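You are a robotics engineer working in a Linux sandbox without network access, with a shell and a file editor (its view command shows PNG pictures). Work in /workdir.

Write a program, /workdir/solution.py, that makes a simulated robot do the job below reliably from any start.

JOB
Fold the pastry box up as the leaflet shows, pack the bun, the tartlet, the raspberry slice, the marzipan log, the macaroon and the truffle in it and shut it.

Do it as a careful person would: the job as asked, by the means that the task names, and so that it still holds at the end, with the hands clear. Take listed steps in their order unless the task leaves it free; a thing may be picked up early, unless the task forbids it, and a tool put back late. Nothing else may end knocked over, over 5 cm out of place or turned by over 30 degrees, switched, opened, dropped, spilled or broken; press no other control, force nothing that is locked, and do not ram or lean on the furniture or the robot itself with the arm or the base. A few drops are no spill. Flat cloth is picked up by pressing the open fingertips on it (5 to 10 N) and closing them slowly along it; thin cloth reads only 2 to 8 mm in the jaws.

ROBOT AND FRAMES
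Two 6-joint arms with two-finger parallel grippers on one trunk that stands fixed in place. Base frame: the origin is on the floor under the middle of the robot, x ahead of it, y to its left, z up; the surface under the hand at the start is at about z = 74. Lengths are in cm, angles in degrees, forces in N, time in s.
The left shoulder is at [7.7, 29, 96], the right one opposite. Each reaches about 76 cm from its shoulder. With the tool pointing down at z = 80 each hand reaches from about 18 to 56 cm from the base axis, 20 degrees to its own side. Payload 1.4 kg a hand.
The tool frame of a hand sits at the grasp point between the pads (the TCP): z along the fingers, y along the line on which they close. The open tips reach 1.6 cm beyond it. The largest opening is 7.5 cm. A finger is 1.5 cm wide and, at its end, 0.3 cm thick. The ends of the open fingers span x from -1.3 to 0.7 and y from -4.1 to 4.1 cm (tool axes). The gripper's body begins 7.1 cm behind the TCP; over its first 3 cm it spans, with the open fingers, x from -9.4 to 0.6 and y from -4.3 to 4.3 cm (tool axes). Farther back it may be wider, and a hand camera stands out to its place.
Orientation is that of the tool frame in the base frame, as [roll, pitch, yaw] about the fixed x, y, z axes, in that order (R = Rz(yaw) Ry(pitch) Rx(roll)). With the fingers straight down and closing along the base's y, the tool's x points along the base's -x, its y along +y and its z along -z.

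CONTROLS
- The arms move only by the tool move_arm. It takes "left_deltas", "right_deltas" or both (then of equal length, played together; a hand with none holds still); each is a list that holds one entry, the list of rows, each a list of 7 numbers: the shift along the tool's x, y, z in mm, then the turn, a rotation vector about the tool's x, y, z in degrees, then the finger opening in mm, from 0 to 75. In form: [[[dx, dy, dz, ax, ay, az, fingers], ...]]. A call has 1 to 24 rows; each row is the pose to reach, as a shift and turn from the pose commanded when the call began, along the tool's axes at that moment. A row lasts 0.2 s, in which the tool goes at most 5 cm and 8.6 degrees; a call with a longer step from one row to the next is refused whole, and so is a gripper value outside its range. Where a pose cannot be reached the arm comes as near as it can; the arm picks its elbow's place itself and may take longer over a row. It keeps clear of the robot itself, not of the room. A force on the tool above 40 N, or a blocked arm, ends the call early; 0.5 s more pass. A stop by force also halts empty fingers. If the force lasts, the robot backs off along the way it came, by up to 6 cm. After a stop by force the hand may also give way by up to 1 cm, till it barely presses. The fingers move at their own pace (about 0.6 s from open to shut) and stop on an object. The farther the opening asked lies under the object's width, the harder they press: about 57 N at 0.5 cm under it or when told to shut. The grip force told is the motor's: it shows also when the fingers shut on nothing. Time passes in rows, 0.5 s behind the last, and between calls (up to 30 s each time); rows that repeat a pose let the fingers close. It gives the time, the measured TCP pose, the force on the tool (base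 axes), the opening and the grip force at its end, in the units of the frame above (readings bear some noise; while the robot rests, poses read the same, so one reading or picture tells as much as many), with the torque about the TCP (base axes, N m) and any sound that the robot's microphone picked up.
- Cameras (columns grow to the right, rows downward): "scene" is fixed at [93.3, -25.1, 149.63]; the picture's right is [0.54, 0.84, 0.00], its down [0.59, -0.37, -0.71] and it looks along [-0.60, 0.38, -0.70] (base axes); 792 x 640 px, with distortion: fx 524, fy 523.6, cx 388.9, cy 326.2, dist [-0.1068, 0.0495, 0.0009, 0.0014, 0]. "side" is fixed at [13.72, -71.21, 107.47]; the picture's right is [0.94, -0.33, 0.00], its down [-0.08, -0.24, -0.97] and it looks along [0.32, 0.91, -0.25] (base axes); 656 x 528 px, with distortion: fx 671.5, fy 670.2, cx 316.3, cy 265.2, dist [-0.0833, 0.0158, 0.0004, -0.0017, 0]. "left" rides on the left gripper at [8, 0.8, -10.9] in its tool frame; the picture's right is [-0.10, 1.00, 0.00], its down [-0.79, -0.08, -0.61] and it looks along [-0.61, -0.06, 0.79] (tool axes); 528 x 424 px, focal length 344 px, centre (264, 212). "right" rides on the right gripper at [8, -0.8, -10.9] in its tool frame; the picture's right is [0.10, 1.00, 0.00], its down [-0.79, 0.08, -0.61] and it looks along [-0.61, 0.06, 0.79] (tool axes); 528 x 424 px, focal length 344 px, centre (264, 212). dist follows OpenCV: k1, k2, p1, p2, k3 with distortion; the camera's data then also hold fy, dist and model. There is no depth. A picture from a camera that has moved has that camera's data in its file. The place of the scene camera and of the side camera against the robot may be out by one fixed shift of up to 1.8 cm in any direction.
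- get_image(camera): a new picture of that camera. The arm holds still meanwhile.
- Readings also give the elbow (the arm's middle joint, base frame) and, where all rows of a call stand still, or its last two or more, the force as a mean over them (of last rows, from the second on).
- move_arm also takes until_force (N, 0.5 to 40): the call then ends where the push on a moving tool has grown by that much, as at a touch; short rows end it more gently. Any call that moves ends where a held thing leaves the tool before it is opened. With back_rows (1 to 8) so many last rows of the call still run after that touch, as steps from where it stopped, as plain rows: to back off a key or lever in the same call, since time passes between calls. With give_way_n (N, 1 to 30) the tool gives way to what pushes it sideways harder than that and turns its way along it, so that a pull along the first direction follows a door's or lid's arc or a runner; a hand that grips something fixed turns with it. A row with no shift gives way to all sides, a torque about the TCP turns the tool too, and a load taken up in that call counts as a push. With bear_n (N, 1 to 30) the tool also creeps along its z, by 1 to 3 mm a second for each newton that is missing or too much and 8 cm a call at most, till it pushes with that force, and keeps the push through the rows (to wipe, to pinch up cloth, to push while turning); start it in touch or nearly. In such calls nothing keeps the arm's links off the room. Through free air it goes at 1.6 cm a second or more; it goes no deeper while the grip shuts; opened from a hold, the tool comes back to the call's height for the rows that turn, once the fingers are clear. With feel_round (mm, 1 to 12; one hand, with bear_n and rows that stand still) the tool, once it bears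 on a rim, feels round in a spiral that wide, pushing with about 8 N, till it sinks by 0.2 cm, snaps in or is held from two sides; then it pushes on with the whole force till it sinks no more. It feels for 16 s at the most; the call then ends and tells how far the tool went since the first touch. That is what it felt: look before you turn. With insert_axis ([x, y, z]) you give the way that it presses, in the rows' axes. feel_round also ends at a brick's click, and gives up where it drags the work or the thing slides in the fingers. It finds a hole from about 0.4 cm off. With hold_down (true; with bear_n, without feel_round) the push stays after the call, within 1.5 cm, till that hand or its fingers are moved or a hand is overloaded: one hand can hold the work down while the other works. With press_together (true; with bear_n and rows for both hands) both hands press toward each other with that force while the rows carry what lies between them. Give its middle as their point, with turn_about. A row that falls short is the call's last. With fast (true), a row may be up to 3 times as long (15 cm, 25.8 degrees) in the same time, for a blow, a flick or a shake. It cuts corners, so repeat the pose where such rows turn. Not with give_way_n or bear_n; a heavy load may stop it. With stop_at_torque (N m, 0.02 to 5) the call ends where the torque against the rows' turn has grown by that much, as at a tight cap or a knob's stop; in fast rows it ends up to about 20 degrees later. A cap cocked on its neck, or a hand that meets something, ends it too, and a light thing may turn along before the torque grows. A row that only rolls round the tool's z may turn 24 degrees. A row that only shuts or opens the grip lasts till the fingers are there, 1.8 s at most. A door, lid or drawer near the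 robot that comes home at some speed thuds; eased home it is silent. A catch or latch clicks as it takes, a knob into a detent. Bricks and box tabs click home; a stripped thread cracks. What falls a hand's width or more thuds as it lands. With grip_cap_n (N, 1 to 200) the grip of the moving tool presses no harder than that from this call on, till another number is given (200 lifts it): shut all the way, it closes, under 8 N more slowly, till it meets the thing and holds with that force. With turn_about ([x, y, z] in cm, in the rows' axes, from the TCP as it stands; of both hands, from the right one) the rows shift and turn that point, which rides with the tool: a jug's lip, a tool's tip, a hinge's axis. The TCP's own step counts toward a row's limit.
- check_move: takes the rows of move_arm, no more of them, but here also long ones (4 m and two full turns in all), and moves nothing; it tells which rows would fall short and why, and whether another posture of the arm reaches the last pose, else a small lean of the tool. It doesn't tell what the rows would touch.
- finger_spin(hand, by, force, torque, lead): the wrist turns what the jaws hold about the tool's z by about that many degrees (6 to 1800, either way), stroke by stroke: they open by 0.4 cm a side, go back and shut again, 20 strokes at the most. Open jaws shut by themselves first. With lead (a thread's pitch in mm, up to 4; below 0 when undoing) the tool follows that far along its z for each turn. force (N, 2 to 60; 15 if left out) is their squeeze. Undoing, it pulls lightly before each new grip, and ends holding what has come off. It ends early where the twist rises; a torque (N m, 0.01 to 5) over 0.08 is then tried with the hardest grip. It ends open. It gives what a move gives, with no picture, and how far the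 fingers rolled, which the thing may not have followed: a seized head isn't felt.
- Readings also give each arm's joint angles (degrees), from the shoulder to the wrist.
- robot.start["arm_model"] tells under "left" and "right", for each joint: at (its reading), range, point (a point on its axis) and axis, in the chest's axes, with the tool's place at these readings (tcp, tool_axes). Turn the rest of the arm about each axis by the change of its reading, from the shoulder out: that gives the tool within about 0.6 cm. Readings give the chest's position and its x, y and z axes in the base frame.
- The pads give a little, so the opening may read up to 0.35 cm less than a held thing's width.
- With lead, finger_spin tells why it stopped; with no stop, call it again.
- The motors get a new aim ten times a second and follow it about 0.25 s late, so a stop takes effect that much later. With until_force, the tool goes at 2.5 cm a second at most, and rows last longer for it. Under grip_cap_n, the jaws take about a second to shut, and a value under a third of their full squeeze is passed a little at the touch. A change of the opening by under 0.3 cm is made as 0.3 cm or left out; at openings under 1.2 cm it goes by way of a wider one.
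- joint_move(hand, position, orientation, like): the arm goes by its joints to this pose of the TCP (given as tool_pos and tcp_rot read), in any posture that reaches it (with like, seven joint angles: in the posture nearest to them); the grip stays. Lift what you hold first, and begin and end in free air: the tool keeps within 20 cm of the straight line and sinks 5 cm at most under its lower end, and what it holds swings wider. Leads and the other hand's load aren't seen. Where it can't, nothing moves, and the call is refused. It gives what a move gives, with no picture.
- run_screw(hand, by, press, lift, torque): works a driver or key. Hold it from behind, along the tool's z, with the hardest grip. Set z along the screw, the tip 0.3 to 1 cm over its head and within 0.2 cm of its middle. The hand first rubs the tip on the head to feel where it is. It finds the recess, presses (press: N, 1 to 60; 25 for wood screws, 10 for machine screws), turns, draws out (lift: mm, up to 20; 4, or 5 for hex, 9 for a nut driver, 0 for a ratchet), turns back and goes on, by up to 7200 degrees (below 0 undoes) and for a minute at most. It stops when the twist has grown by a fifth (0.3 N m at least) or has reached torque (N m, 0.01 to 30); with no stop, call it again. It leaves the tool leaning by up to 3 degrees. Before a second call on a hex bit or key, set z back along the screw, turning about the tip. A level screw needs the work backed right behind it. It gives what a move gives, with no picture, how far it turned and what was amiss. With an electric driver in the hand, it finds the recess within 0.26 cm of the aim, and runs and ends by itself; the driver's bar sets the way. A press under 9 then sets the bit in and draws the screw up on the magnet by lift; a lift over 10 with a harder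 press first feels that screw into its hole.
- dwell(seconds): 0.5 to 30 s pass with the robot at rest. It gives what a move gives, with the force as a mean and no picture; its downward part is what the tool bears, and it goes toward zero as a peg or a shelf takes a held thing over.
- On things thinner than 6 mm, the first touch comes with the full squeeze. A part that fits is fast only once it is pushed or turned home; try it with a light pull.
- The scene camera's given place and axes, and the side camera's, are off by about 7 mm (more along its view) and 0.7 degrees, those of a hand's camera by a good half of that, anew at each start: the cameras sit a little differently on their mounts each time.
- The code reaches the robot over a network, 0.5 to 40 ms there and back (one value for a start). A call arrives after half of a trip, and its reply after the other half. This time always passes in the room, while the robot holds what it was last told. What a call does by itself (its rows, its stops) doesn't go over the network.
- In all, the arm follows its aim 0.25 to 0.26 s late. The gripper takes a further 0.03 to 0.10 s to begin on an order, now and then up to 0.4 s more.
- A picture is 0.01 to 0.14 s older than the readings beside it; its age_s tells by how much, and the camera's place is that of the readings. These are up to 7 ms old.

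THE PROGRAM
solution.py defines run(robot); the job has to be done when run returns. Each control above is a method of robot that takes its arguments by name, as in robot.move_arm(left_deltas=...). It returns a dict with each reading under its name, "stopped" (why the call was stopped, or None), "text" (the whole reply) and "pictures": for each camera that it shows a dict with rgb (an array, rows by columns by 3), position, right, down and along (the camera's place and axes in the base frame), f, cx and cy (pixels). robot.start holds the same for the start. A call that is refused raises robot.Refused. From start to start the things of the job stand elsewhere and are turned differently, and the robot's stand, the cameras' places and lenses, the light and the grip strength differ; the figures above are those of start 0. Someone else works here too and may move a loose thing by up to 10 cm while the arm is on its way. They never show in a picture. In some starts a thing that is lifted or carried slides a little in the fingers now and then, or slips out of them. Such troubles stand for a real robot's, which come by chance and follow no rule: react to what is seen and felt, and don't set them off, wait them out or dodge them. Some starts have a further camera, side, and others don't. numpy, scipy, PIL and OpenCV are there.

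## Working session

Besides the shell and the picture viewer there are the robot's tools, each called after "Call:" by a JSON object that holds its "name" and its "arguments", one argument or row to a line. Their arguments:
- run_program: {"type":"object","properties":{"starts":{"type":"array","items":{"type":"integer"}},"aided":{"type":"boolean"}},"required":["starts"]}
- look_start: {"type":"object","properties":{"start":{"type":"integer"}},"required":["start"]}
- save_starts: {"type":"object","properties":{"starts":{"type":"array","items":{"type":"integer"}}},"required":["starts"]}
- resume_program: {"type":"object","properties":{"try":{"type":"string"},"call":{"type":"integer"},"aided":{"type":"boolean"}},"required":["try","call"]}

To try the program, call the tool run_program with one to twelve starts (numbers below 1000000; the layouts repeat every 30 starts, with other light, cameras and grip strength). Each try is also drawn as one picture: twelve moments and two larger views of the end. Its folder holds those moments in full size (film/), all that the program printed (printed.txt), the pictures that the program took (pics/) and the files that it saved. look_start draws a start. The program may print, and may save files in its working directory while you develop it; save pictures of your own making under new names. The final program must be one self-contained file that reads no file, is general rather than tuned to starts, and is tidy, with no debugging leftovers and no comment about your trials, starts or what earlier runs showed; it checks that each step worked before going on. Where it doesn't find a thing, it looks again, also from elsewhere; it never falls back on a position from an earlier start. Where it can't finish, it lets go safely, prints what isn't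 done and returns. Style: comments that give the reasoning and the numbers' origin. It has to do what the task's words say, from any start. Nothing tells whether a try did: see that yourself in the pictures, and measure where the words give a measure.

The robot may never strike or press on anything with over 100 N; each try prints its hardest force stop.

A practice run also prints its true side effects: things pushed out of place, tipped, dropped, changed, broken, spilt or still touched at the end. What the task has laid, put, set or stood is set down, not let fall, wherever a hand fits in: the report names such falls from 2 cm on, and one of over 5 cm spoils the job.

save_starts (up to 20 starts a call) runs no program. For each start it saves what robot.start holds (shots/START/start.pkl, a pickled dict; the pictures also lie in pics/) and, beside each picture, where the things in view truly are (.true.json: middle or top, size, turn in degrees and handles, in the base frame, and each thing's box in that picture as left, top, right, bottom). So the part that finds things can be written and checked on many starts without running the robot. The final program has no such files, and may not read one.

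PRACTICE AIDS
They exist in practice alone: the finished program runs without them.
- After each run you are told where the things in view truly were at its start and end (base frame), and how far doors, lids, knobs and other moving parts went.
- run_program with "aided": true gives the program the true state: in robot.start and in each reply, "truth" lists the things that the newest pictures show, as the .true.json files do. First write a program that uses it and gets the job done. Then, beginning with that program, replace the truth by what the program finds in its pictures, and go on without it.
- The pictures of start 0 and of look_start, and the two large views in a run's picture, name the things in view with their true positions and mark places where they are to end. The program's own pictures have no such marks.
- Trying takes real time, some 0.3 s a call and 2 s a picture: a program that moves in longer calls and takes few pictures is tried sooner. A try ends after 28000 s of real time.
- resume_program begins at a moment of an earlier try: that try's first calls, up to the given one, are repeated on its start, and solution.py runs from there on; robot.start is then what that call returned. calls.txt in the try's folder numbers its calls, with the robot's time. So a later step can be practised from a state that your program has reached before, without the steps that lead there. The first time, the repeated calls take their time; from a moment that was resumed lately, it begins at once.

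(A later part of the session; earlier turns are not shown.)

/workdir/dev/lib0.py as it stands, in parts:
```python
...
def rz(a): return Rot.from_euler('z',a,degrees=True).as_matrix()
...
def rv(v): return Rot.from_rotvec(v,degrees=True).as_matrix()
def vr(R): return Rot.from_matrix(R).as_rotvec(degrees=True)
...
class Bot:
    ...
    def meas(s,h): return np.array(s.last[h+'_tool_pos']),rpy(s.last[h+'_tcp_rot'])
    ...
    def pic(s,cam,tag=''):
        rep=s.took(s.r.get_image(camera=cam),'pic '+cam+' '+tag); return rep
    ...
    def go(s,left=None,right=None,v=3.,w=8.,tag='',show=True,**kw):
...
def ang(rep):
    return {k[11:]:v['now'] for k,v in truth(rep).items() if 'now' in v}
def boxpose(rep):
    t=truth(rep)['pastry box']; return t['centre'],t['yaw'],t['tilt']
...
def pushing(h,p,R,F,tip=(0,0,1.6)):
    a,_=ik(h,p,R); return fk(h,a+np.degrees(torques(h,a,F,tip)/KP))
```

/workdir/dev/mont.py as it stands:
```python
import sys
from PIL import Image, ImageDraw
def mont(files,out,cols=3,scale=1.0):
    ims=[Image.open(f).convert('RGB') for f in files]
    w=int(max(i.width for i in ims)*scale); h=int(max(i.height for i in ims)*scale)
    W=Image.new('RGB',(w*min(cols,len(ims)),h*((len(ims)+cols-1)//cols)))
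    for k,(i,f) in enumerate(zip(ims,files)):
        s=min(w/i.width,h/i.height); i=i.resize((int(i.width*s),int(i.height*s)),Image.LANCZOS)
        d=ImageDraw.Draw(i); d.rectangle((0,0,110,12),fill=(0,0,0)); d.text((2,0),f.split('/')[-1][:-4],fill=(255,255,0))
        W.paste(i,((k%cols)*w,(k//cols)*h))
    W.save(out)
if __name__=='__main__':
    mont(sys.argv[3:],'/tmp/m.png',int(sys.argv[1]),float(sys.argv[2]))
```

Call:
{"name": "run_program", "arguments": {
  "starts": [10],
  "aided": true
}}

```text
start 10: the program ran to its end; ended at 45 s after 33 calls; force stops 0; side effects: none; picture: runs/013_start10/film.png
truly, at the start (base frame, cm): pastry box middle [41.6, 25.3, 74.1], turned -88.0 degrees; bun middle [31.9, -11.0, 75.8], turned 112.0 degrees; pastry box inside top [41.8, 25.3, 74.3], turned -88.0 degrees; tartlet middle [28.4, -2.1, 75.6], turned 112.0 degrees; raspberry slice middle [39.8, -7.9, 75.7], turned 112.0 degrees; marzipan log middle [36.3, 1.1, 75.9], turned 112.0 degrees; macaroon middle [47.7, -4.7, 75.9], turned 112.0 degrees; truffle middle [44.2, 4.2, 75.9], turned 112.0 degrees; pastry box front wall middle [31.0, 25.0, 74.1], turned to -0.0 degrees (shut 90.0, open 0.0); pastry box wall top middle [28.3, 24.9, 74.1], turned to -0.0 degrees (shut 90.0, open 0.0); pastry box inner wall middle [25.6, 24.8, 74.1], turned to 0.0 degrees (shut 90.0, open 0.0); pastry box right front ear middle [31.2, 13.4, 74.1], turned to -0.0 degrees (shut 90.0, open 0.0); pastry box right side middle [41.9, 13.7, 74.1], turned to 0.0 degrees (shut 90.0, open 0.0); pastry box left front ear middle [30.5, 36.5, 74.1], turned to -0.0 degrees (shut 90.0, open 0.0); pastry box left side middle [41.3, 36.8, 74.1], turned to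 0.0 degrees (shut 90.0, open 0.0); pastry box back wall middle [52.2, 25.6, 74.1], turned to -0.0 degrees (shut 90.0, open 0.0)
truly, at the end (base frame, cm): pastry box middle [41.7, 26.3, 74.1], turned -90.0 degrees; bun middle [31.9, -11.0, 75.8], turned 112.0 degrees; pastry box inside top [41.9, 26.3, 74.3], turned -90.0 degrees; tartlet middle [28.4, -2.1, 75.6], turned 112.0 degrees; raspberry slice middle [39.8, -7.9, 75.7], turned 112.0 degrees; marzipan log middle [36.3, 1.1, 75.9], turned 112.0 degrees; macaroon middle [47.7, -4.7, 75.9], turned 112.0 degrees; truffle middle [44.2, 4.2, 75.9], turned 112.0 degrees; pastry box right side middle [41.7, 14.8, 74.2], turned to 0.0 degrees (shut 90.0, open 0.0); pastry box right front ear middle [31.0, 14.8, 74.2], turned to 0.2 degrees (shut 90.0, open 0.0); pastry box right back ear middle [52.2, 14.8, 74.2], turned to 0.4 degrees (shut 90.0, open 0.0); pastry box front wall middle [31.1, 26.3, 74.2], turned to 0.0 degrees (shut 90.0, open 0.0); pastry box back wall middle [52.3, 26.3, 74.1], turned to 0.0 degrees (shut 90.0, open 0.0); pastry box wall top middle [28.4, 26.3, 74.2], turned to -0.0 degrees (shut 90.0, open 0.0); pastry box inner wall middle [25.7, 26.3, 74.2], turned to -0.0 degrees (shut 90.0, open 0.0); pastry board middle [38.0, -3.4, 74.4], turned 112.0 degrees
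truly, parts that move: pastry box front wall turns from 90 (shut) to 0 (open) degrees: -0 at the start, -0 to 0.1 on the way, 0 at the end; pastry box wall top turns from 90 (shut) to 0 (open) degrees: -0 at the start, -0 to -0 on the way, -0 at the end; pastry box inner wall turns from 90 (shut) to 0 (open) degrees: 0 at the start, 0 to 0 on the way, -0 at the end; pastry box right front ear turns from 90 (shut) to 0 (open) degrees: -0 at the start, -0 to 0.2 on the way, 0.2 at the end; pastry box right side turns from 90 (shut) to 0 (open) degrees: 0 at the start, -0.1 to 11 on the way, 0 at the end; pastry box left front ear turns from 90 (shut) to 0 (open) degrees: -0 at the start, -0 to 0.3 on the way, 0.2 at the end; pastry box left side turns from 90 (shut) to 0 (open) degrees: 0 at the start, -0.1 to 0.1 on the way, 0.1 at the end; pastry box back wall turns from 90 (shut) to 0 (open) degrees: -0 at the start, -0 to 0.1 on the way, 0 at the end
ang 0.1 ([41.6, 25.5, 74.1], -88.0, 0)
th 60    A 1.68 3.74 B -0.96 0.09 roll 54.2 o 4.51 g 0.0 F 1 20 ang 0.1 ([41.6, 25.5, 74.1], -88.0, 0)
unroll   A 3.95 0.26 B -1.17 0.28 roll -0.3 o 5.12 g 0.1 F -3 10 ang 0.1 ([41.6, 25.5, 74.1], -88.0, 0)
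o 4      A 2.98 0.24 B -1.03 0.30 roll -0.9 o 4.01 g 0.1 F -1 12 ang 0.1 ([41.6, 25.7, 74.1], -89.0, 0)
o 3      A 2.09 0.18 B -0.94 0.24 roll -1.0 o 3.03 g 0.3 F -0 12 ang 0.1 ([41.6, 25.8, 74.1], -89.0, 0)
o 2      A 1.24 0.33 B -0.77 0.21 roll 3.4 o 2.01 g 0.0 F -0 11 ang 0.1 ([41.6, 25.9, 74.1], -89.0, 0)
o 1.3    A 0.62 0.36 B -0.64 0.11 roll 11.2 o 1.29 g 0.0 F 1 11 ang 0.1 ([41.6, 26.0, 74.1], -89.0, 0)
over     A -0.53 0.07 B -0.53 0.07 roll 18.6 o 0.0 g 40.2 F 0 5 ang 0.1 ([41.6, 26.1, 74.1], -89.0, 0)
free     A 1.32 7.61 B -1.18 7.61 roll -0.0 o 2.5 g 0.0 F -0 -2 ang 0.1 ([41.6, 26.1, 74.1], -89.0, 0)
{'left side': 0.1, 'left front ear': 0.2, 'left back ear': 0.1, 'front wall': 0.0, 'wall top': -0.0, 'back wall': 0.0, 'inner wall': -0.0, 'right side': 0.0}
press    A 6.03 0.11 B -1.43 0.17 roll -0.5 o 7.46 g 0.1 F -2 19 ang 0.0 ([41.6, 26.1, 74.1], -89.0, 0)
close    A 5.03 0.08 B -0.94 0.18 roll -0.9 o 5.97 g 5.0 F -1 19 ang 0.1 ([41.7, 25.6, 74.1], -89.0, 0)
th 15    A 4.68 1.06 B -0.89 0.22 roll 8.6 o 5.63 g 6.4 F 3 20 ang 11.0 ([41.7, 25.6, 74.1], -89.0, 0)
th 30    A 4.16 2.25 B -0.63 0.31 roll 22.1 o 5.17 g 0.0 F 2 19 ang 0.1 ([41.7, 25.7, 74.1], -89.0, 0)
th 45    A 3.54 3.53 B -0.61 0.51 roll 36.1 o 5.13 g 0.1 F 1 20 ang 0.1 ([41.7, 25.7, 74.1], -89.0, 0)
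th 60    A 2.31 4.33 B -0.62 0.69 roll 51.2 o 4.67 g 0.1 F 1 23 ang 0.1 ([41.7, 25.7, 74.1], -89.0, 0)
unroll   A 4.82 0.35 B -0.45 0.25 roll 1.0 o 5.27 g 0.1 F -4 11 ang -0.1 ([41.7, 25.7, 74.2], -89.0, 0)
o 4      A 4.27 0.35 B 0.27 0.27 roll 1.2 o 4.0 g 0.5 F -0 11 ang -0.1 ([41.8, 25.8, 74.1], -89.0, 0)
o 3      A 3.69 0.32 B 0.70 0.24 roll 1.6 o 2.99 g 0.1 F 3 11 ang -0.0 ([41.8, 25.8, 74.1], -89.0, 0)
o 2      A 2.79 0.47 B 0.83 0.27 roll 5.7 o 1.97 g 0.0 F 2 11 ang 0.0 ([41.8, 25.7, 74.1], -89.0, 0)
o 1.3    A 2.11 0.60 B 0.92 0.31 roll 13.8 o 1.22 g 0.0 F 4 11 ang 0.0 ([41.8, 25.7, 74.1], -89.0, 0)
over     A 0.66 0.56 B 0.66 0.56 roll 26.0 o 0.0 g 0.1 F 2 5 ang 0.0 ([41.8, 26.0, 74.1], -89.0, 0)
free     A 1.46 7.70 B -1.06 7.70 roll 0.1 o 2.52 g 0.1 F -2 -0 ang 0.0 ([41.7, 26.3, 74.1], -90.0, 0)
{'right side': 0.0, 'right front ear': 0.2, 'right back ear': 0.4, 'front wall': 0.0, 'back wall': 0.0, 'wall top': -0.0, 'inner wall': -0.0}
```

```bash
cd /workdir; head -8 runs/013_start10/printed.txt | cut -c1-200; ls runs/013_start10/pics; python dev/mont.py 3 1 $(ls runs/013_start10/pics/*left.png | sed -n 2,4p)
```

```text
press    A 6.02 0.10 B -1.48 0.32 roll -1.7 o 7.5 g 0.1 F -1 19 ang 0.0 ([41.6, 25.3, 74.1], -88.0, 0)
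close    A 4.36 0.06 B -1.22 0.30 roll -2.5 o 5.58 g 9.2 F -3 25 ang -0.1 ([41.6, 25.4, 74.1], -88.0, 0)
th 15    A 3.65 1.01 B -1.27 0.14 roll 10.0 o 5.0 g 0.1 F 1 19 ang 0.1 ([41.6, 25.4, 74.1], -88.0, 0)
th 30    A 3.22 2.00 B -1.32 0.03 roll 23.5 o 4.95 g 0.0 F 1 20 ang 0.1 ([41.6, 25.4, 74.1], -88.0, 0)
th 45    A 2.38 2.81 B -1.19 -0.00 roll 38.3 o 4.54 g 0.0 F 3 19 ang 0.1 ([41.6, 25.5, 74.1], -88.0, 0)
th 60    A 1.68 3.74 B -0.96 0.09 roll 54.2 o 4.51 g 0.0 F 1 20 ang 0.1 ([41.6, 25.5, 74.1], -88.0, 0)
unroll   A 3.95 0.26 B -1.17 0.28 roll -0.3 o 5.12 g 0.1 F -3 10 ang 0.1 ([41.6, 25.5, 74.1], -88.0, 0)
o 4      A 2.98 0.24 B -1.03 0.30 roll -0.9 o 4.01 g 0.1 F -1 12 ang 0.1 ([41.6, 25.7, 74.1], -89.0, 0)
000_left.json
000_left.png
000_right.json
000_right.png
000_scene.json
000_scene.png
000_side.json
000_side.png
005_left.json
005_left.png
011_left.json
011_left.png
019_left.json
019_left.png
022_left.json
022_left.png
041_left.json
041_left.png
```

View /tmp/m.png

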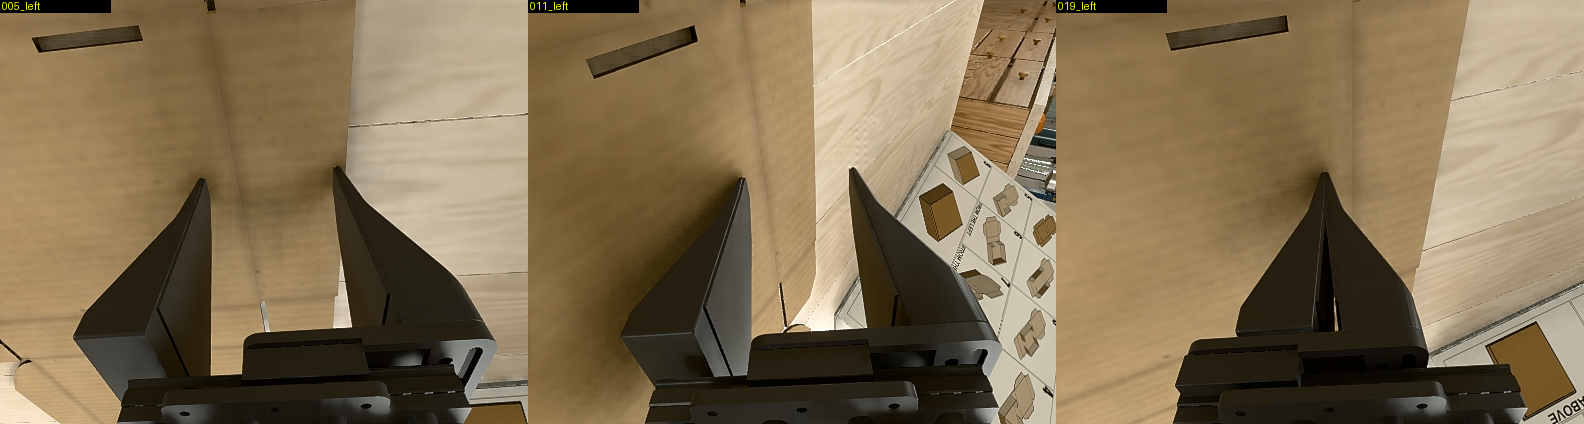

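```bash
cd /workdir; cat > dev/lib1.py <<'E'
def unit(v): v=np.array(v,float); return v/np.linalg.norm(v)
UP=np.array([0,0,1.])
def frame(b):
    c,yaw,_=boxpose(b.last); return np.array([c[0],c[1],74.]),rz(yaw)
def tool(y,z=(0,0,-1)):
    z=unit(z); y=unit(y-np.dot(y,z)*z); return np.column_stack([np.cross(y,z),y,z])
def pinch(b,h,c,u,L,name,sg,P=20,over=20,pics=False,clear=1.0,N=12,mode='step',PA=5):
    """c crease point on the table, u outward; finger A on tool sg*y"""
    R0=tool(sg*u); ax=np.cross(u,UP)   # positive turn about ax lifts the outer end
    bias=0; z0=.3
    def pose(bb,phi,o,F,dz=0,share=0):
        R=rv(ax*(phi+bias))@R0; tip=np.array([0,-sg*(o/2+.15),1.6]); p=c-u*(bb+.15)+UP*(z0+dz)-R@tip
        return (*pushing(h,p,R,F,tip*[1,1-2*share,1]),o*10) if F is not None else (p,R,o*10)
    def show(t,r):
        p,R=b.meas(h); o=r[h+'_opening']; A=p+R@[0,sg*o/2,1.6]-c; B=p+R@[0,-sg*o/2,1.6]-c
        print(f"{t:8s} A {A@u:.2f} {A[2]:.2f} B {B@u:.2f} {B[2]:.2f} roll {vr(R@R0.T)@ax-bias:.1f} o {o} g {r[h+'_grasp_force']} F {np.array(r[h+'_force'])@u:.0f} {r[h+'_force'][2]:.0f} ang {ang(r).get(name)}",*boxpose(r)[:2]); return ang(r).get(name,-9)
    G=lambda way,**k: b.go(**{h:way},show=False,**k)
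    F=[0,0,-P]
    G([pose(4,0,7.5,None,8),pose(4,0,7.5,None,2)],grip_cap_n=200)
    r=G([pose(4,0,7.5,None),pose(4,0,7.5,F,share=.5)],v=.7); show('level',r)
    p,R=b.meas(h); bias=vr(R@R0.T)@ax; z0=(p+R@[0,0,1.6])[2]-74
    bb=7.5-L-clear; sh=PA/(P+PA)
    G([pose(4,0,7.5,None,1.2),pose(bb,-2.3,7.5,None,1.2)],v=1)
    r=G([pose(bb,-2.3,7.5,None),pose(bb,-2.3,7.5,[0,0,-P-PA],share=sh)],v=.7); show('press',r)
    p=pose(bb,-2.5,7.5-clear,[0,0,-P-PA],share=sh)
    r=G([(p[0],p[1],0)]*8,grip_cap_n=N); show('close',r)
    o=r[h+'_opening']; b0=o-L; best=0
    if pics: b.pic(h)
    for k,phi in enumerate((2,6,10,14,18,22,27,32,38,45)):
        pb,Rb=b.meas(h); o=b.last[h+'_opening']; bb=-(pb+Rb@[0,-sg*o/2,1.6]-c)@u
        p=pose(bb,phi,o,F)
        if mode=='cap': r=G([(p[0],p[1],0)]*2,w=2,grip_cap_n=N+.1*(k+1))
        else:
            if k==0: oc=o-.3
            elif b.last[h+'_grasp_force']<N-2: oc-=.31
            r=G([(p[0],p[1],oc*10)]*2,w=2,grip_cap_n=200)
        a=show(f'roll {phi}',r); best=max(a,best)
        if a<best-2 or (k>1 and a<3):
            r=G([pose(bb,phi,7.5,None,1),pose(bb,0,7.5,None,5)]); show('fail',r); return ang(r)[name]>3
    if pics: b.pic(h)
    F=[0,0,-12]; oo=b.last[h+'_opening']
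    r=G([pose(bb,phi,oo+.8,F),pose(bb,0,oo+.8,F)],w=8,grip_cap_n=200); show('unroll',r)
    for o,ph in ((4,0),(3,0),(2,4),(1.3,12)):
        r=G([pose(bb,ph,o,F)],w=4,v=.4); show(f'o {o}',r)
    r=G([pose(.4,over,.8,[0,0,-6]),pose(.15,over,0,[0,0,-6]),pose(.15,over,0,[0,0,-6])],w=4,v=.4,grip_cap_n=20); show('over',r)
    if pics: b.pic(h)
    r=G([pose(.15,over,0,None,.3),pose(.15,0,0,None,.3),pose(1,0,2.5,None,.3),pose(1,0,2.5,None,.3),pose(1,0,2.5,None,8)],w=8,v=2); show('free',r)
    return True
E
cat > dev/e7.py <<'E'
def main(robot,b):
    h='left'
    for s,name,tries in((-1,'left side',[dict(mode='cap',N=14),dict(mode='cap',N=18,P=28)]),(1,'right side',[dict(N=13,over=25),dict(N=18,P=28,over=25)])):
      for k in tries:
        c,Rb=frame(b); print('==',name,k)
        if pinch(b,h,c+Rb@[9.15*s,-1,0],Rb@[s,0,0],4.8,name,-s,pics=True,**k): break
      b.pic(h); print(ang(b.last))
E
cat dev/lib0.py dev/lib1.py dev/e7.py > solution.py
```

```text
(no output)
```

Call:
{"name": "run_program", "arguments": {
  "starts": [10],
  "aided": true
}}

```text
start 10: the program ran to its end; ended at 55 s after 36 calls; force stops 1, the hardest at 40 N; side effects: none; picture: runs/014_start10/film.png
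truly, at the start (base frame, cm): pastry box middle [41.6, 25.3, 74.1], turned -88.0 degrees; bun middle [31.9, -11.0, 75.8], turned 112.0 degrees; pastry box inside top [41.8, 25.3, 74.3], turned -88.0 degrees; tartlet middle [28.4, -2.1, 75.6], turned 112.0 degrees; raspberry slice middle [39.8, -7.9, 75.7], turned 112.0 degrees; marzipan log middle [36.3, 1.1, 75.9], turned 112.0 degrees; macaroon middle [47.7, -4.7, 75.9], turned 112.0 degrees; truffle middle [44.2, 4.2, 75.9], turned 112.0 degrees; pastry box front wall middle [31.0, 25.0, 74.1], turned to -0.0 degrees (shut 90.0, open 0.0); pastry box wall top middle [28.3, 24.9, 74.1], turned to -0.0 degrees (shut 90.0, open 0.0); pastry box inner wall middle [25.6, 24.8, 74.1], turned to 0.0 degrees (shut 90.0, open 0.0); pastry box right front ear middle [31.2, 13.4, 74.1], turned to -0.0 degrees (shut 90.0, open 0.0); pastry box right side middle [41.9, 13.7, 74.1], turned to 0.0 degrees (shut 90.0, open 0.0); pastry box left front ear middle [30.5, 36.5, 74.1], turned to -0.0 degrees (shut 90.0, open 0.0); pastry box left side middle [41.3, 36.8, 74.1], turned to 0.0 degrees (shut 90.0, open 0.0); pastry box back wall middle [52.2, 25.6, 74.1], turned to -0.0 degrees (shut 90.0, open 0.0)
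truly, at the end (base frame, cm): pastry box middle [41.5, 24.9, 74.1], turned -88.0 degrees; bun middle [31.9, -11.0, 75.8], turned 112.0 degrees; pastry box inside top [41.7, 24.9, 74.3], turned -88.0 degrees; tartlet middle [28.4, -2.1, 75.6], turned 112.0 degrees; raspberry slice middle [39.8, -7.9, 75.7], turned 112.0 degrees; marzipan log middle [36.3, 1.1, 75.9], turned 112.0 degrees; macaroon middle [47.7, -4.7, 75.9], turned 112.0 degrees; truffle middle [44.2, 4.2, 75.9], turned 112.0 degrees; pastry box right side middle [41.8, 13.3, 74.3], turned to 2.7 degrees (shut 90.0, open 0.0); pastry box right front ear middle [31.1, 13.0, 74.3], turned to 0.2 degrees (shut 90.0, open 0.0); pastry box right back ear middle [52.3, 13.6, 74.3], turned to 0.4 degrees (shut 90.0, open 0.0); pastry box front wall middle [30.9, 24.6, 74.2], turned to 0.1 degrees (shut 90.0, open 0.0); pastry box back wall middle [52.1, 25.2, 74.2], turned to 0.1 degrees (shut 90.0, open 0.0); pastry box wall top middle [28.2, 24.5, 74.2], turned to -0.0 degrees (shut 90.0, open 0.0); pastry board middle [38.0, -3.4, 74.4], turned 112.0 degrees; pastry box inner wall middle [25.5, 24.5, 74.2], turned to -0.0 degrees (shut 90.0, open 0.0)
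truly, parts that move: pastry box front wall turns from 90 (shut) to 0 (open) degrees: -0 at the start, -0 to 0.2 on the way, 0.1 at the end; pastry box wall top turns from 90 (shut) to 0 (open) degrees: -0 at the start, -0 to -0 on the way, -0 at the end; pastry box inner wall turns from 90 (shut) to 0 (open) degrees: 0 at the start, 0 to 0 on the way, -0 at the end; pastry box right front ear turns from 90 (shut) to 0 (open) degrees: -0 at the start, -0 to 0.2 on the way, 0.2 at the end; pastry box right side turns from 90 (shut) to 0 (open) degrees: 0 at the start, -0.1 to 18.6 on the way, 2.7 at the end; pastry box left front ear turns from 90 (shut) to 0 (open) degrees: -0 at the start, -0 to -0 on the way, 0 at the end; pastry box left side turns from 90 (shut) to 0 (open) degrees: 0 at the start, 0 to 21.6 on the way, 6.7 at the end; pastry box back wall turns from 90 (shut) to 0 (open) degrees: -0 at the start, -0 to 0.1 on the way, 0.1 at the end
roll 10  A 4.41 1.06 B -1.60 0.19 roll 9.4 o 6.07 g 13.2 F 1 18 ang 16.7 [41.6, 25.3, 74.1] -88.0
roll 14  A 4.33 1.42 B -1.56 0.15 roll 13.3 o 6.02 g 10.0 F 0 20 ang 21.6 [41.6, 25.3, 74.1] -88.0
roll 18  A 2.80 1.14 B -0.77 0.11 roll 17.3 o 3.72 g 0.0 F -1 17 ang 6.7 [41.6, 25.4, 74.1] -88.0
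fail     A 5.88 4.86 B -1.62 5.00 roll 0.2 o 7.5 g 0.1 F -1 -1 ang 6.7 [41.6, 25.4, 74.1] -88.0
{'left side': 6.7, 'left front ear': 0.0, 'left back ear': 0.1, 'front wall': 0.1, 'wall top': -0.0, 'back wall': -0.0, 'inner wall': -0.0, 'left lid wing': 0.0}
== right side {'N': 13, 'over': 25}
level    A 3.51 0.31 B -3.97 0.19 roll 0.9 o 7.48 g 0.0 F -2 19 ang -0.1 [41.6, 25.4, 74.1] -88.0
press    A 5.84 0.04 B -1.65 0.14 roll -1.6 o 7.5 g 0.0 F -1 25 ang 0.1 [41.6, 25.4, 74.1] -88.0
close    A 4.87 0.01 B -1.17 0.11 roll -1.9 o 6.04 g 11.7 F -1 25 ang 0.1 [41.6, 24.8, 74.1] -88.0
roll 2   A 4.82 0.42 B -1.19 0.18 roll 1.4 o 6.02 g 15.7 F 1 19 ang 4.1 [41.6, 24.8, 74.1] -88.0
roll 6   A 4.76 0.82 B -1.19 0.20 roll 5.1 o 5.98 g 14.7 F 1 19 ang 8.8 [41.6, 24.8, 74.1] -88.0
roll 10  A 4.67 1.19 B -1.22 0.21 roll 8.6 o 5.97 g 12.7 F 2 18 ang 13.4 [41.6, 24.8, 74.1] -88.0
roll 14  A 4.52 1.62 B -1.23 0.23 roll 12.6 o 5.92 g 10.3 F 2 19 ang 18.6 [41.6, 24.8, 74.1] -88.0
roll 18  A 4.19 2.00 B -0.89 0.29 roll 17.7 o 5.36 g 0.0 F 1 18 ang 2.8 [41.7, 25.0, 74.1] -88.0
fail     A 6.10 5.55 B -1.36 5.42 roll 0.1 o 7.46 g 0.1 F -2 -0 ang 2.8 [41.6, 25.1, 74.1] -88.0
== right side {'N': 18, 'P': 28, 'over': 25}
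level    A 3.49 0.24 B -3.96 0.12 roll 0.9 o 7.45 g 0.1 F -2 27 ang -0.1 [41.6, 25.1, 74.1] -88.0
press    A 5.68 -0.35 B -1.77 -0.25 roll -1.7 o 7.45 g 0.1 F -3 30 ang 2.6 [41.6, 25.1, 74.1] -88.0
STOPPED stopped in row 3 (left hand): the force on the tool passed its limit at 40 N (the readings are from after the stop); the commanded pose is now the measured one
close    A 5.04 0.21 B -1.76 0.34 roll -2.0 o 6.8 g 0.1 F 1 -0 ang 2.7 [41.5, 24.9, 74.1] -89.0
roll 2   A 4.87 0.37 B -1.61 0.12 roll 1.3 o 6.49 g 0.0 F 1 30 ang 2.7 [41.5, 24.9, 74.1] -88.0
roll 6   A 4.49 0.66 B -1.66 0.08 roll 4.5 o 6.17 g 0.2 F 2 30 ang 2.7 [41.5, 24.9, 74.1] -88.0
roll 10  A 4.04 1.05 B -1.72 0.11 roll 8.3 o 5.83 g 0.1 F 1 28 ang 2.7 [41.5, 24.9, 74.1] -88.0
fail     A 5.72 4.74 B -1.78 4.57 roll 0.4 o 7.5 g 0.0 F 1 -4 ang 2.7 [41.5, 24.9, 74.1] -88.0
{'right side': 2.7, 'right front ear': 0.2, 'right back ear': 0.4, 'front wall': 0.1, 'back wall': 0.1, 'wall top': -0.0, 'inner wall': -0.0}
```

```bash
cd /workdir; cut -c1-170 runs/014_start10/printed.txt | head -45
```

```text
== left side {'mode': 'cap', 'N': 14}
level    A 3.36 0.17 B -4.11 0.33 roll -1.2 o 7.48 g 0.1 F 1 18 ang 0.0 [41.6, 25.3, 74.1] -88.0
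press    A 5.82 -0.09 B -1.67 0.32 roll -1.9 o 7.5 g 0.0 F 0 26 ang 0.1 [41.6, 25.3, 74.1] -88.0
close    A 4.54 -0.19 B -1.65 0.30 roll -3.4 o 6.21 g 11.5 F 0 25 ang 0.1 [41.6, 25.3, 74.1] -88.0
roll 2   A 4.51 0.31 B -1.66 0.27 roll 1.5 o 6.17 g 10.7 F 2 20 ang 6.5 [41.6, 25.3, 74.1] -88.0
roll 6   A 4.52 0.70 B -1.61 0.23 roll 5.6 o 6.15 g 9.1 F 1 21 ang 11.8 [41.6, 25.3, 74.1] -88.0
roll 10  A 4.41 1.06 B -1.60 0.19 roll 9.4 o 6.07 g 13.2 F 1 18 ang 16.7 [41.6, 25.3, 74.1] -88.0
roll 14  A 4.33 1.42 B -1.56 0.15 roll 13.3 o 6.02 g 10.0 F 0 20 ang 21.6 [41.6, 25.3, 74.1] -88.0
roll 18  A 2.80 1.14 B -0.77 0.11 roll 17.3 o 3.72 g 0.0 F -1 17 ang 6.7 [41.6, 25.4, 74.1] -88.0
fail     A 5.88 4.86 B -1.62 5.00 roll 0.2 o 7.5 g 0.1 F -1 -1 ang 6.7 [41.6, 25.4, 74.1] -88.0
{'left side': 6.7, 'left front ear': 0.0, 'left back ear': 0.1, 'front wall': 0.1, 'wall top': -0.0, 'back wall': -0.0, 'inner wall': -0.0, 'left lid wing': 0.0}
== right side {'N': 13, 'over': 25}
level    A 3.51 0.31 B -3.97 0.19 roll 0.9 o 7.48 g 0.0 F -2 19 ang -0.1 [41.6, 25.4, 74.1] -88.0
press    A 5.84 0.04 B -1.65 0.14 roll -1.6 o 7.5 g 0.0 F -1 25 ang 0.1 [41.6, 25.4, 74.1] -88.0
close    A 4.87 0.01 B -1.17 0.11 roll -1.9 o 6.04 g 11.7 F -1 25 ang 0.1 [41.6, 24.8, 74.1] -88.0
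roll 2   A 4.82 0.42 B -1.19 0.18 roll 1.4 o 6.02 g 15.7 F 1 19 ang 4.1 [41.6, 24.8, 74.1] -88.0
roll 6   A 4.76 0.82 B -1.19 0.20 roll 5.1 o 5.98 g 14.7 F 1 19 ang 8.8 [41.6, 24.8, 74.1] -88.0
roll 10  A 4.67 1.19 B -1.22 0.21 roll 8.6 o 5.97 g 12.7 F 2 18 ang 13.4 [41.6, 24.8, 74.1] -88.0
roll 14  A 4.52 1.62 B -1.23 0.23 roll 12.6 o 5.92 g 10.3 F 2 19 ang 18.6 [41.6, 24.8, 74.1] -88.0
roll 18  A 4.19 2.00 B -0.89 0.29 roll 17.7 o 5.36 g 0.0 F 1 18 ang 2.8 [41.7, 25.0, 74.1] -88.0
fail     A 6.10 5.55 B -1.36 5.42 roll 0.1 o 7.46 g 0.1 F -2 -0 ang 2.8 [41.6, 25.1, 74.1] -88.0
== right side {'N': 18, 'P': 28, 'over': 25}
level    A 3.49 0.24 B -3.96 0.12 roll 0.9 o 7.45 g 0.1 F -2 27 ang -0.1 [41.6, 25.1, 74.1] -88.0
press    A 5.68 -0.35 B -1.77 -0.25 roll -1.7 o 7.45 g 0.1 F -3 30 ang 2.6 [41.6, 25.1, 74.1] -88.0
STOPPED stopped in row 3 (left hand): the force on the tool passed its limit at 40 N (the readings are from after the stop); the commanded pose is now the measured one
close    A 5.04 0.21 B -1.76 0.34 roll -2.0 o 6.8 g 0.1 F 1 -0 ang 2.7 [41.5, 24.9, 74.1] -89.0
roll 2   A 4.87 0.37 B -1.61 0.12 roll 1.3 o 6.49 g 0.0 F 1 30 ang 2.7 [41.5, 24.9, 74.1] -88.0
roll 6   A 4.49 0.66 B -1.66 0.08 roll 4.5 o 6.17 g 0.2 F 2 30 ang 2.7 [41.5, 24.9, 74.1] -88.0
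roll 10  A 4.04 1.05 B -1.72 0.11 roll 8.3 o 5.83 g 0.1 F 1 28 ang 2.7 [41.5, 24.9, 74.1] -88.0
fail     A 5.72 4.74 B -1.78 4.57 roll 0.4 o 7.5 g 0.0 F 1 -4 ang 2.7 [41.5, 24.9, 74.1] -88.0
{'right side': 2.7, 'right front ear': 0.2, 'right back ear': 0.4, 'front wall': 0.1, 'back wall': 0.1, 'wall top': -0.0, 'inner wall': -0.0}
```

```bash
cd /workdir; cat >> dev/lib0.py <<'E'
_out=open('out.txt','w')
def print(*a):
    _out.write(' '.join(str(x) for x in a)+'\n'); _out.flush()
E
cat > dev/lib1.py <<'E'
def unit(v): v=np.array(v,float); return v/np.linalg.norm(v)
UP=np.array([0,0,1.])
def frame(b):
    c,yaw,_=boxpose(b.last); return np.array([c[0],c[1],74.]),rz(yaw)
def tool(y,z=(0,0,-1)):
    z=unit(z); y=unit(y-np.dot(y,z)*z); return np.column_stack([np.cross(y,z),y,z])
def pinch(b,h,cf,L,name,sg,P=20,over=20,pics=False,clear=.9,N=12,mode='step',PA=5,rolls=(4,8,12,16,20,25,30,36)):
    c,u=cf(); R0=tool(sg*u); ax=np.cross(u,UP)   # positive turn about ax lifts the outer end
    bias=0; z0=.3
    def pose(bb,phi,o,F,dz=0,share=0):
        R=rv(ax*(phi+bias))@R0; tip=np.array([0,-sg*(o/2+.15),1.6]); p=c-u*(bb+.15)+UP*(z0+dz)-R@tip
        return (*pushing(h,p,R,F,tip*[1,1-2*share,1]),o*10) if F is not None else (p,R,o*10)
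    def show(t,r):
        p,R=b.meas(h); o=r[h+'_opening']; A=p+R@[0,sg*o/2,1.6]-c; B=p+R@[0,-sg*o/2,1.6]-c
        print(f"{t:8s} A {A@u:.2f} {A[2]:.2f} B {B@u:.2f} {B[2]:.2f} roll {vr(R@R0.T)@ax-bias:.1f} o {o} g {r[h+'_grasp_force']} F {np.array(r[h+'_force'])@u:.0f} {r[h+'_force'][2]:.0f} ang {ang(r).get(name)}",*boxpose(r)[0][:2],boxpose(r)[1]); return ang(r).get(name,-9)
    G=lambda way,**k: b.go(**{h:way},show=False,**k)
    F=[0,0,-P]
    G([pose(4,0,7.5,None,8),pose(4,0,7.5,None,2)],grip_cap_n=200)
    r=G([pose(4,0,7.5,None),pose(4,0,7.5,[0,0,-20],share=.5)],v=.7); show('level',r)
    p,R=b.meas(h); bias=vr(R@R0.T)@ax; z0=(p+R@[0,0,1.6])[2]-74
    G([pose(4,0,7.5,None,1.2)],v=1); th=0
    for ps in range(5):
      c,u=cf(); bb=min(7.5-L*np.cos(np.radians(th))-clear,3); P0=min(P,22); sh=PA/(P0+PA)
      G([pose(bb,-2.3,7.5,None,1.2)],v=1)
      r=G([pose(bb,-2.3,7.5,None),pose(bb,-2.3,7.5,[0,0,-P0-PA],share=sh)],v=.7); show('press',r)
      p=pose(bb,-2.5,7.5-clear,[0,0,-P0-PA],share=sh)
      r=G([(p[0],p[1],0)]*8,grip_cap_n=12 if mode=='slide' else N); show('close',r)
      best=0; oc=r[h+'_opening']-.2
      for k,phi in enumerate(rolls):
        pb,Rb=b.meas(h); o=b.last[h+'_opening']; bb=-(pb+Rb@[0,-sg*o/2,1.6]-c)@u
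        p=pose(bb,phi,o,F)
        if mode=='cap': r=G([(p[0],p[1],0)]*2,w=2)
        else:
            if k%2==1 and oc>5.2: oc-=.31
            r=G([(p[0],p[1],oc*10)]*2,w=2,grip_cap_n=200)
        a=show(f'roll {phi}',r); best=max(a,best)
        if r[h+'_grasp_force']<1.5: break
      r=G([pose(bb,phi,min(7.5,o+1),F),pose(bb,phi,min(7.5,o+1),F),pose(bb,0,7.5,None,1.2)],grip_cap_n=200); th=show('back',r)
      if th>28: break
    else: return False
    F=[0,0,-15]; c,u=cf(); bb=2
    r=G([pose(bb,0,7.5,None),pose(bb,0,7.5,F)],v=.7); show('press',r)
    for o,ph in ((6,0),(5,0),(4,0),(3,0),(2.4,6),(2,12)):
        r=G([pose(bb,ph,o,F)],w=4,v=.3); show(f'o {o}',r)
    r=G([pose(.4,over,.8,[0,0,-6]),pose(.15,over,0,[0,0,-6]),pose(.15,over,0,[0,0,-6])],w=4,v=.4,grip_cap_n=20); show('over',r)
    if pics: b.pic(h)
    r=G([pose(.15,over,0,None,.3),pose(.15,0,0,None,.3),pose(1,0,2.5,None,.3),pose(1,0,2.5,None,.3),pose(1,0,2.5,None,8)],w=8,v=2); show('free',r)
    return True
def crease(b,p,u):
    def f():
        c,Rb=frame(b); return c+Rb@[*p,0],Rb@[*u,0]
    return f
E
cat > dev/e7.py <<'E'
def main(robot,b):
    h='left'
    for s,name,k in((-1,'left side',dict(mode='cap',N=17,P=28)),(1,'right side',dict(mode='slide',P=28,over=25))):
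      print('==',name,k)
      pinch(b,h,crease(b,(9.15*s,-1),(s,0)),4.8,name,-s,pics=True,**k)
      b.pic(h); print(ang(b.last))
E
cat dev/lib0.py dev/lib1.py dev/e7.py > solution.py
```

```text
(no output)
```

Call:
{"name": "run_program", "arguments": {
  "starts": [10],
  "aided": true
}}

```text
start 10: the program ran to its end; ended at 143 s after 96 calls; force stops 2, the hardest at 40 N; side effects: none; picture: runs/015_start10/film.png
truly, at the start (base frame, cm): pastry box middle [41.6, 25.3, 74.1], turned -88.0 degrees; bun middle [31.9, -11.0, 75.8], turned 112.0 degrees; pastry box inside top [41.8, 25.3, 74.3], turned -88.0 degrees; tartlet middle [28.4, -2.1, 75.6], turned 112.0 degrees; raspberry slice middle [39.8, -7.9, 75.7], turned 112.0 degrees; marzipan log middle [36.3, 1.1, 75.9], turned 112.0 degrees; macaroon middle [47.7, -4.7, 75.9], turned 112.0 degrees; truffle middle [44.2, 4.2, 75.9], turned 112.0 degrees; pastry box front wall middle [31.0, 25.0, 74.1], turned to -0.0 degrees (shut 90.0, open 0.0); pastry box wall top middle [28.3, 24.9, 74.1], turned to -0.0 degrees (shut 90.0, open 0.0); pastry box inner wall middle [25.6, 24.8, 74.1], turned to 0.0 degrees (shut 90.0, open 0.0); pastry box right front ear middle [31.2, 13.4, 74.1], turned to -0.0 degrees (shut 90.0, open 0.0); pastry box right side middle [41.9, 13.7, 74.1], turned to 0.0 degrees (shut 90.0, open 0.0); pastry box left front ear middle [30.5, 36.5, 74.1], turned to -0.0 degrees (shut 90.0, open 0.0); pastry box left side middle [41.3, 36.8, 74.1], turned to 0.0 degrees (shut 90.0, open 0.0); pastry box back wall middle [52.2, 25.6, 74.1], turned to -0.0 degrees (shut 90.0, open 0.0)
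truly, at the end (base frame, cm): pastry box middle [41.6, 23.2, 74.1], turned -86.0 degrees; bun middle [31.7, -11.3, 75.8], turned 110.0 degrees; pastry box inside top [41.8, 23.2, 74.3], turned -86.0 degrees; tartlet middle [28.4, -2.3, 75.6], turned 110.0 degrees; raspberry slice middle [39.7, -8.3, 75.7], turned 110.0 degrees; marzipan log middle [36.4, 0.7, 75.9], turned 110.0 degrees; macaroon middle [47.7, -5.3, 75.9], turned 110.0 degrees; truffle middle [44.3, 3.6, 75.9], turned 110.0 degrees; pastry box right side middle [42.4, 11.8, 75.1], turned to 23.1 degrees (shut 90.0, open 0.0); pastry box right front ear middle [31.6, 11.1, 75.1], turned to 0.2 degrees (shut 90.0, open 0.0); pastry box right back ear middle [52.9, 12.5, 75.1], turned to 0.3 degrees (shut 90.0, open 0.0); pastry box front wall middle [31.1, 22.5, 74.2], turned to 0.4 degrees (shut 90.0, open 0.0); pastry box back wall middle [52.2, 23.8, 74.2], turned to 0.1 degrees (shut 90.0, open 0.0); pastry box wall top middle [28.3, 22.3, 74.2], turned to -0.0 degrees (shut 90.0, open 0.0); pastry board middle [38.1, -3.9, 74.4], turned 110.0 degrees; pastry box inner wall middle [25.6, 22.1, 74.2], turned to -0.0 degrees (shut 90.0, open 0.0)
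truly, parts that move: pastry box front wall turns from 90 (shut) to 0 (open) degrees: -0 at the start, -0 to 0.5 on the way, 0.4 at the end; pastry box wall top turns from 90 (shut) to 0 (open) degrees: -0 at the start, -0 to -0 on the way, -0 at the end; pastry box inner wall turns from 90 (shut) to 0 (open) degrees: 0 at the start, 0 to 0 on the way, -0 at the end; pastry box right front ear turns from 90 (shut) to 0 (open) degrees: -0 at the start, -0 to 0.3 on the way, 0.2 at the end; pastry box right side turns from 90 (shut) to 0 (open) degrees: 0 at the start, -0.1 to 51.5 on the way, 23.1 at the end; pastry box left front ear turns from 90 (shut) to 0 (open) degrees: -0 at the start, -0.1 to -0 on the way, -0.1 at the end; pastry box left side turns from 90 (shut) to 0 (open) degrees: 0 at the start, 0 to 72.3 on the way, 36.2 at the end; pastry box back wall turns from 90 (shut) to 0 (open) degrees: -0 at the start, -0.1 to 0.2 on the way, 0.1 at the end
```

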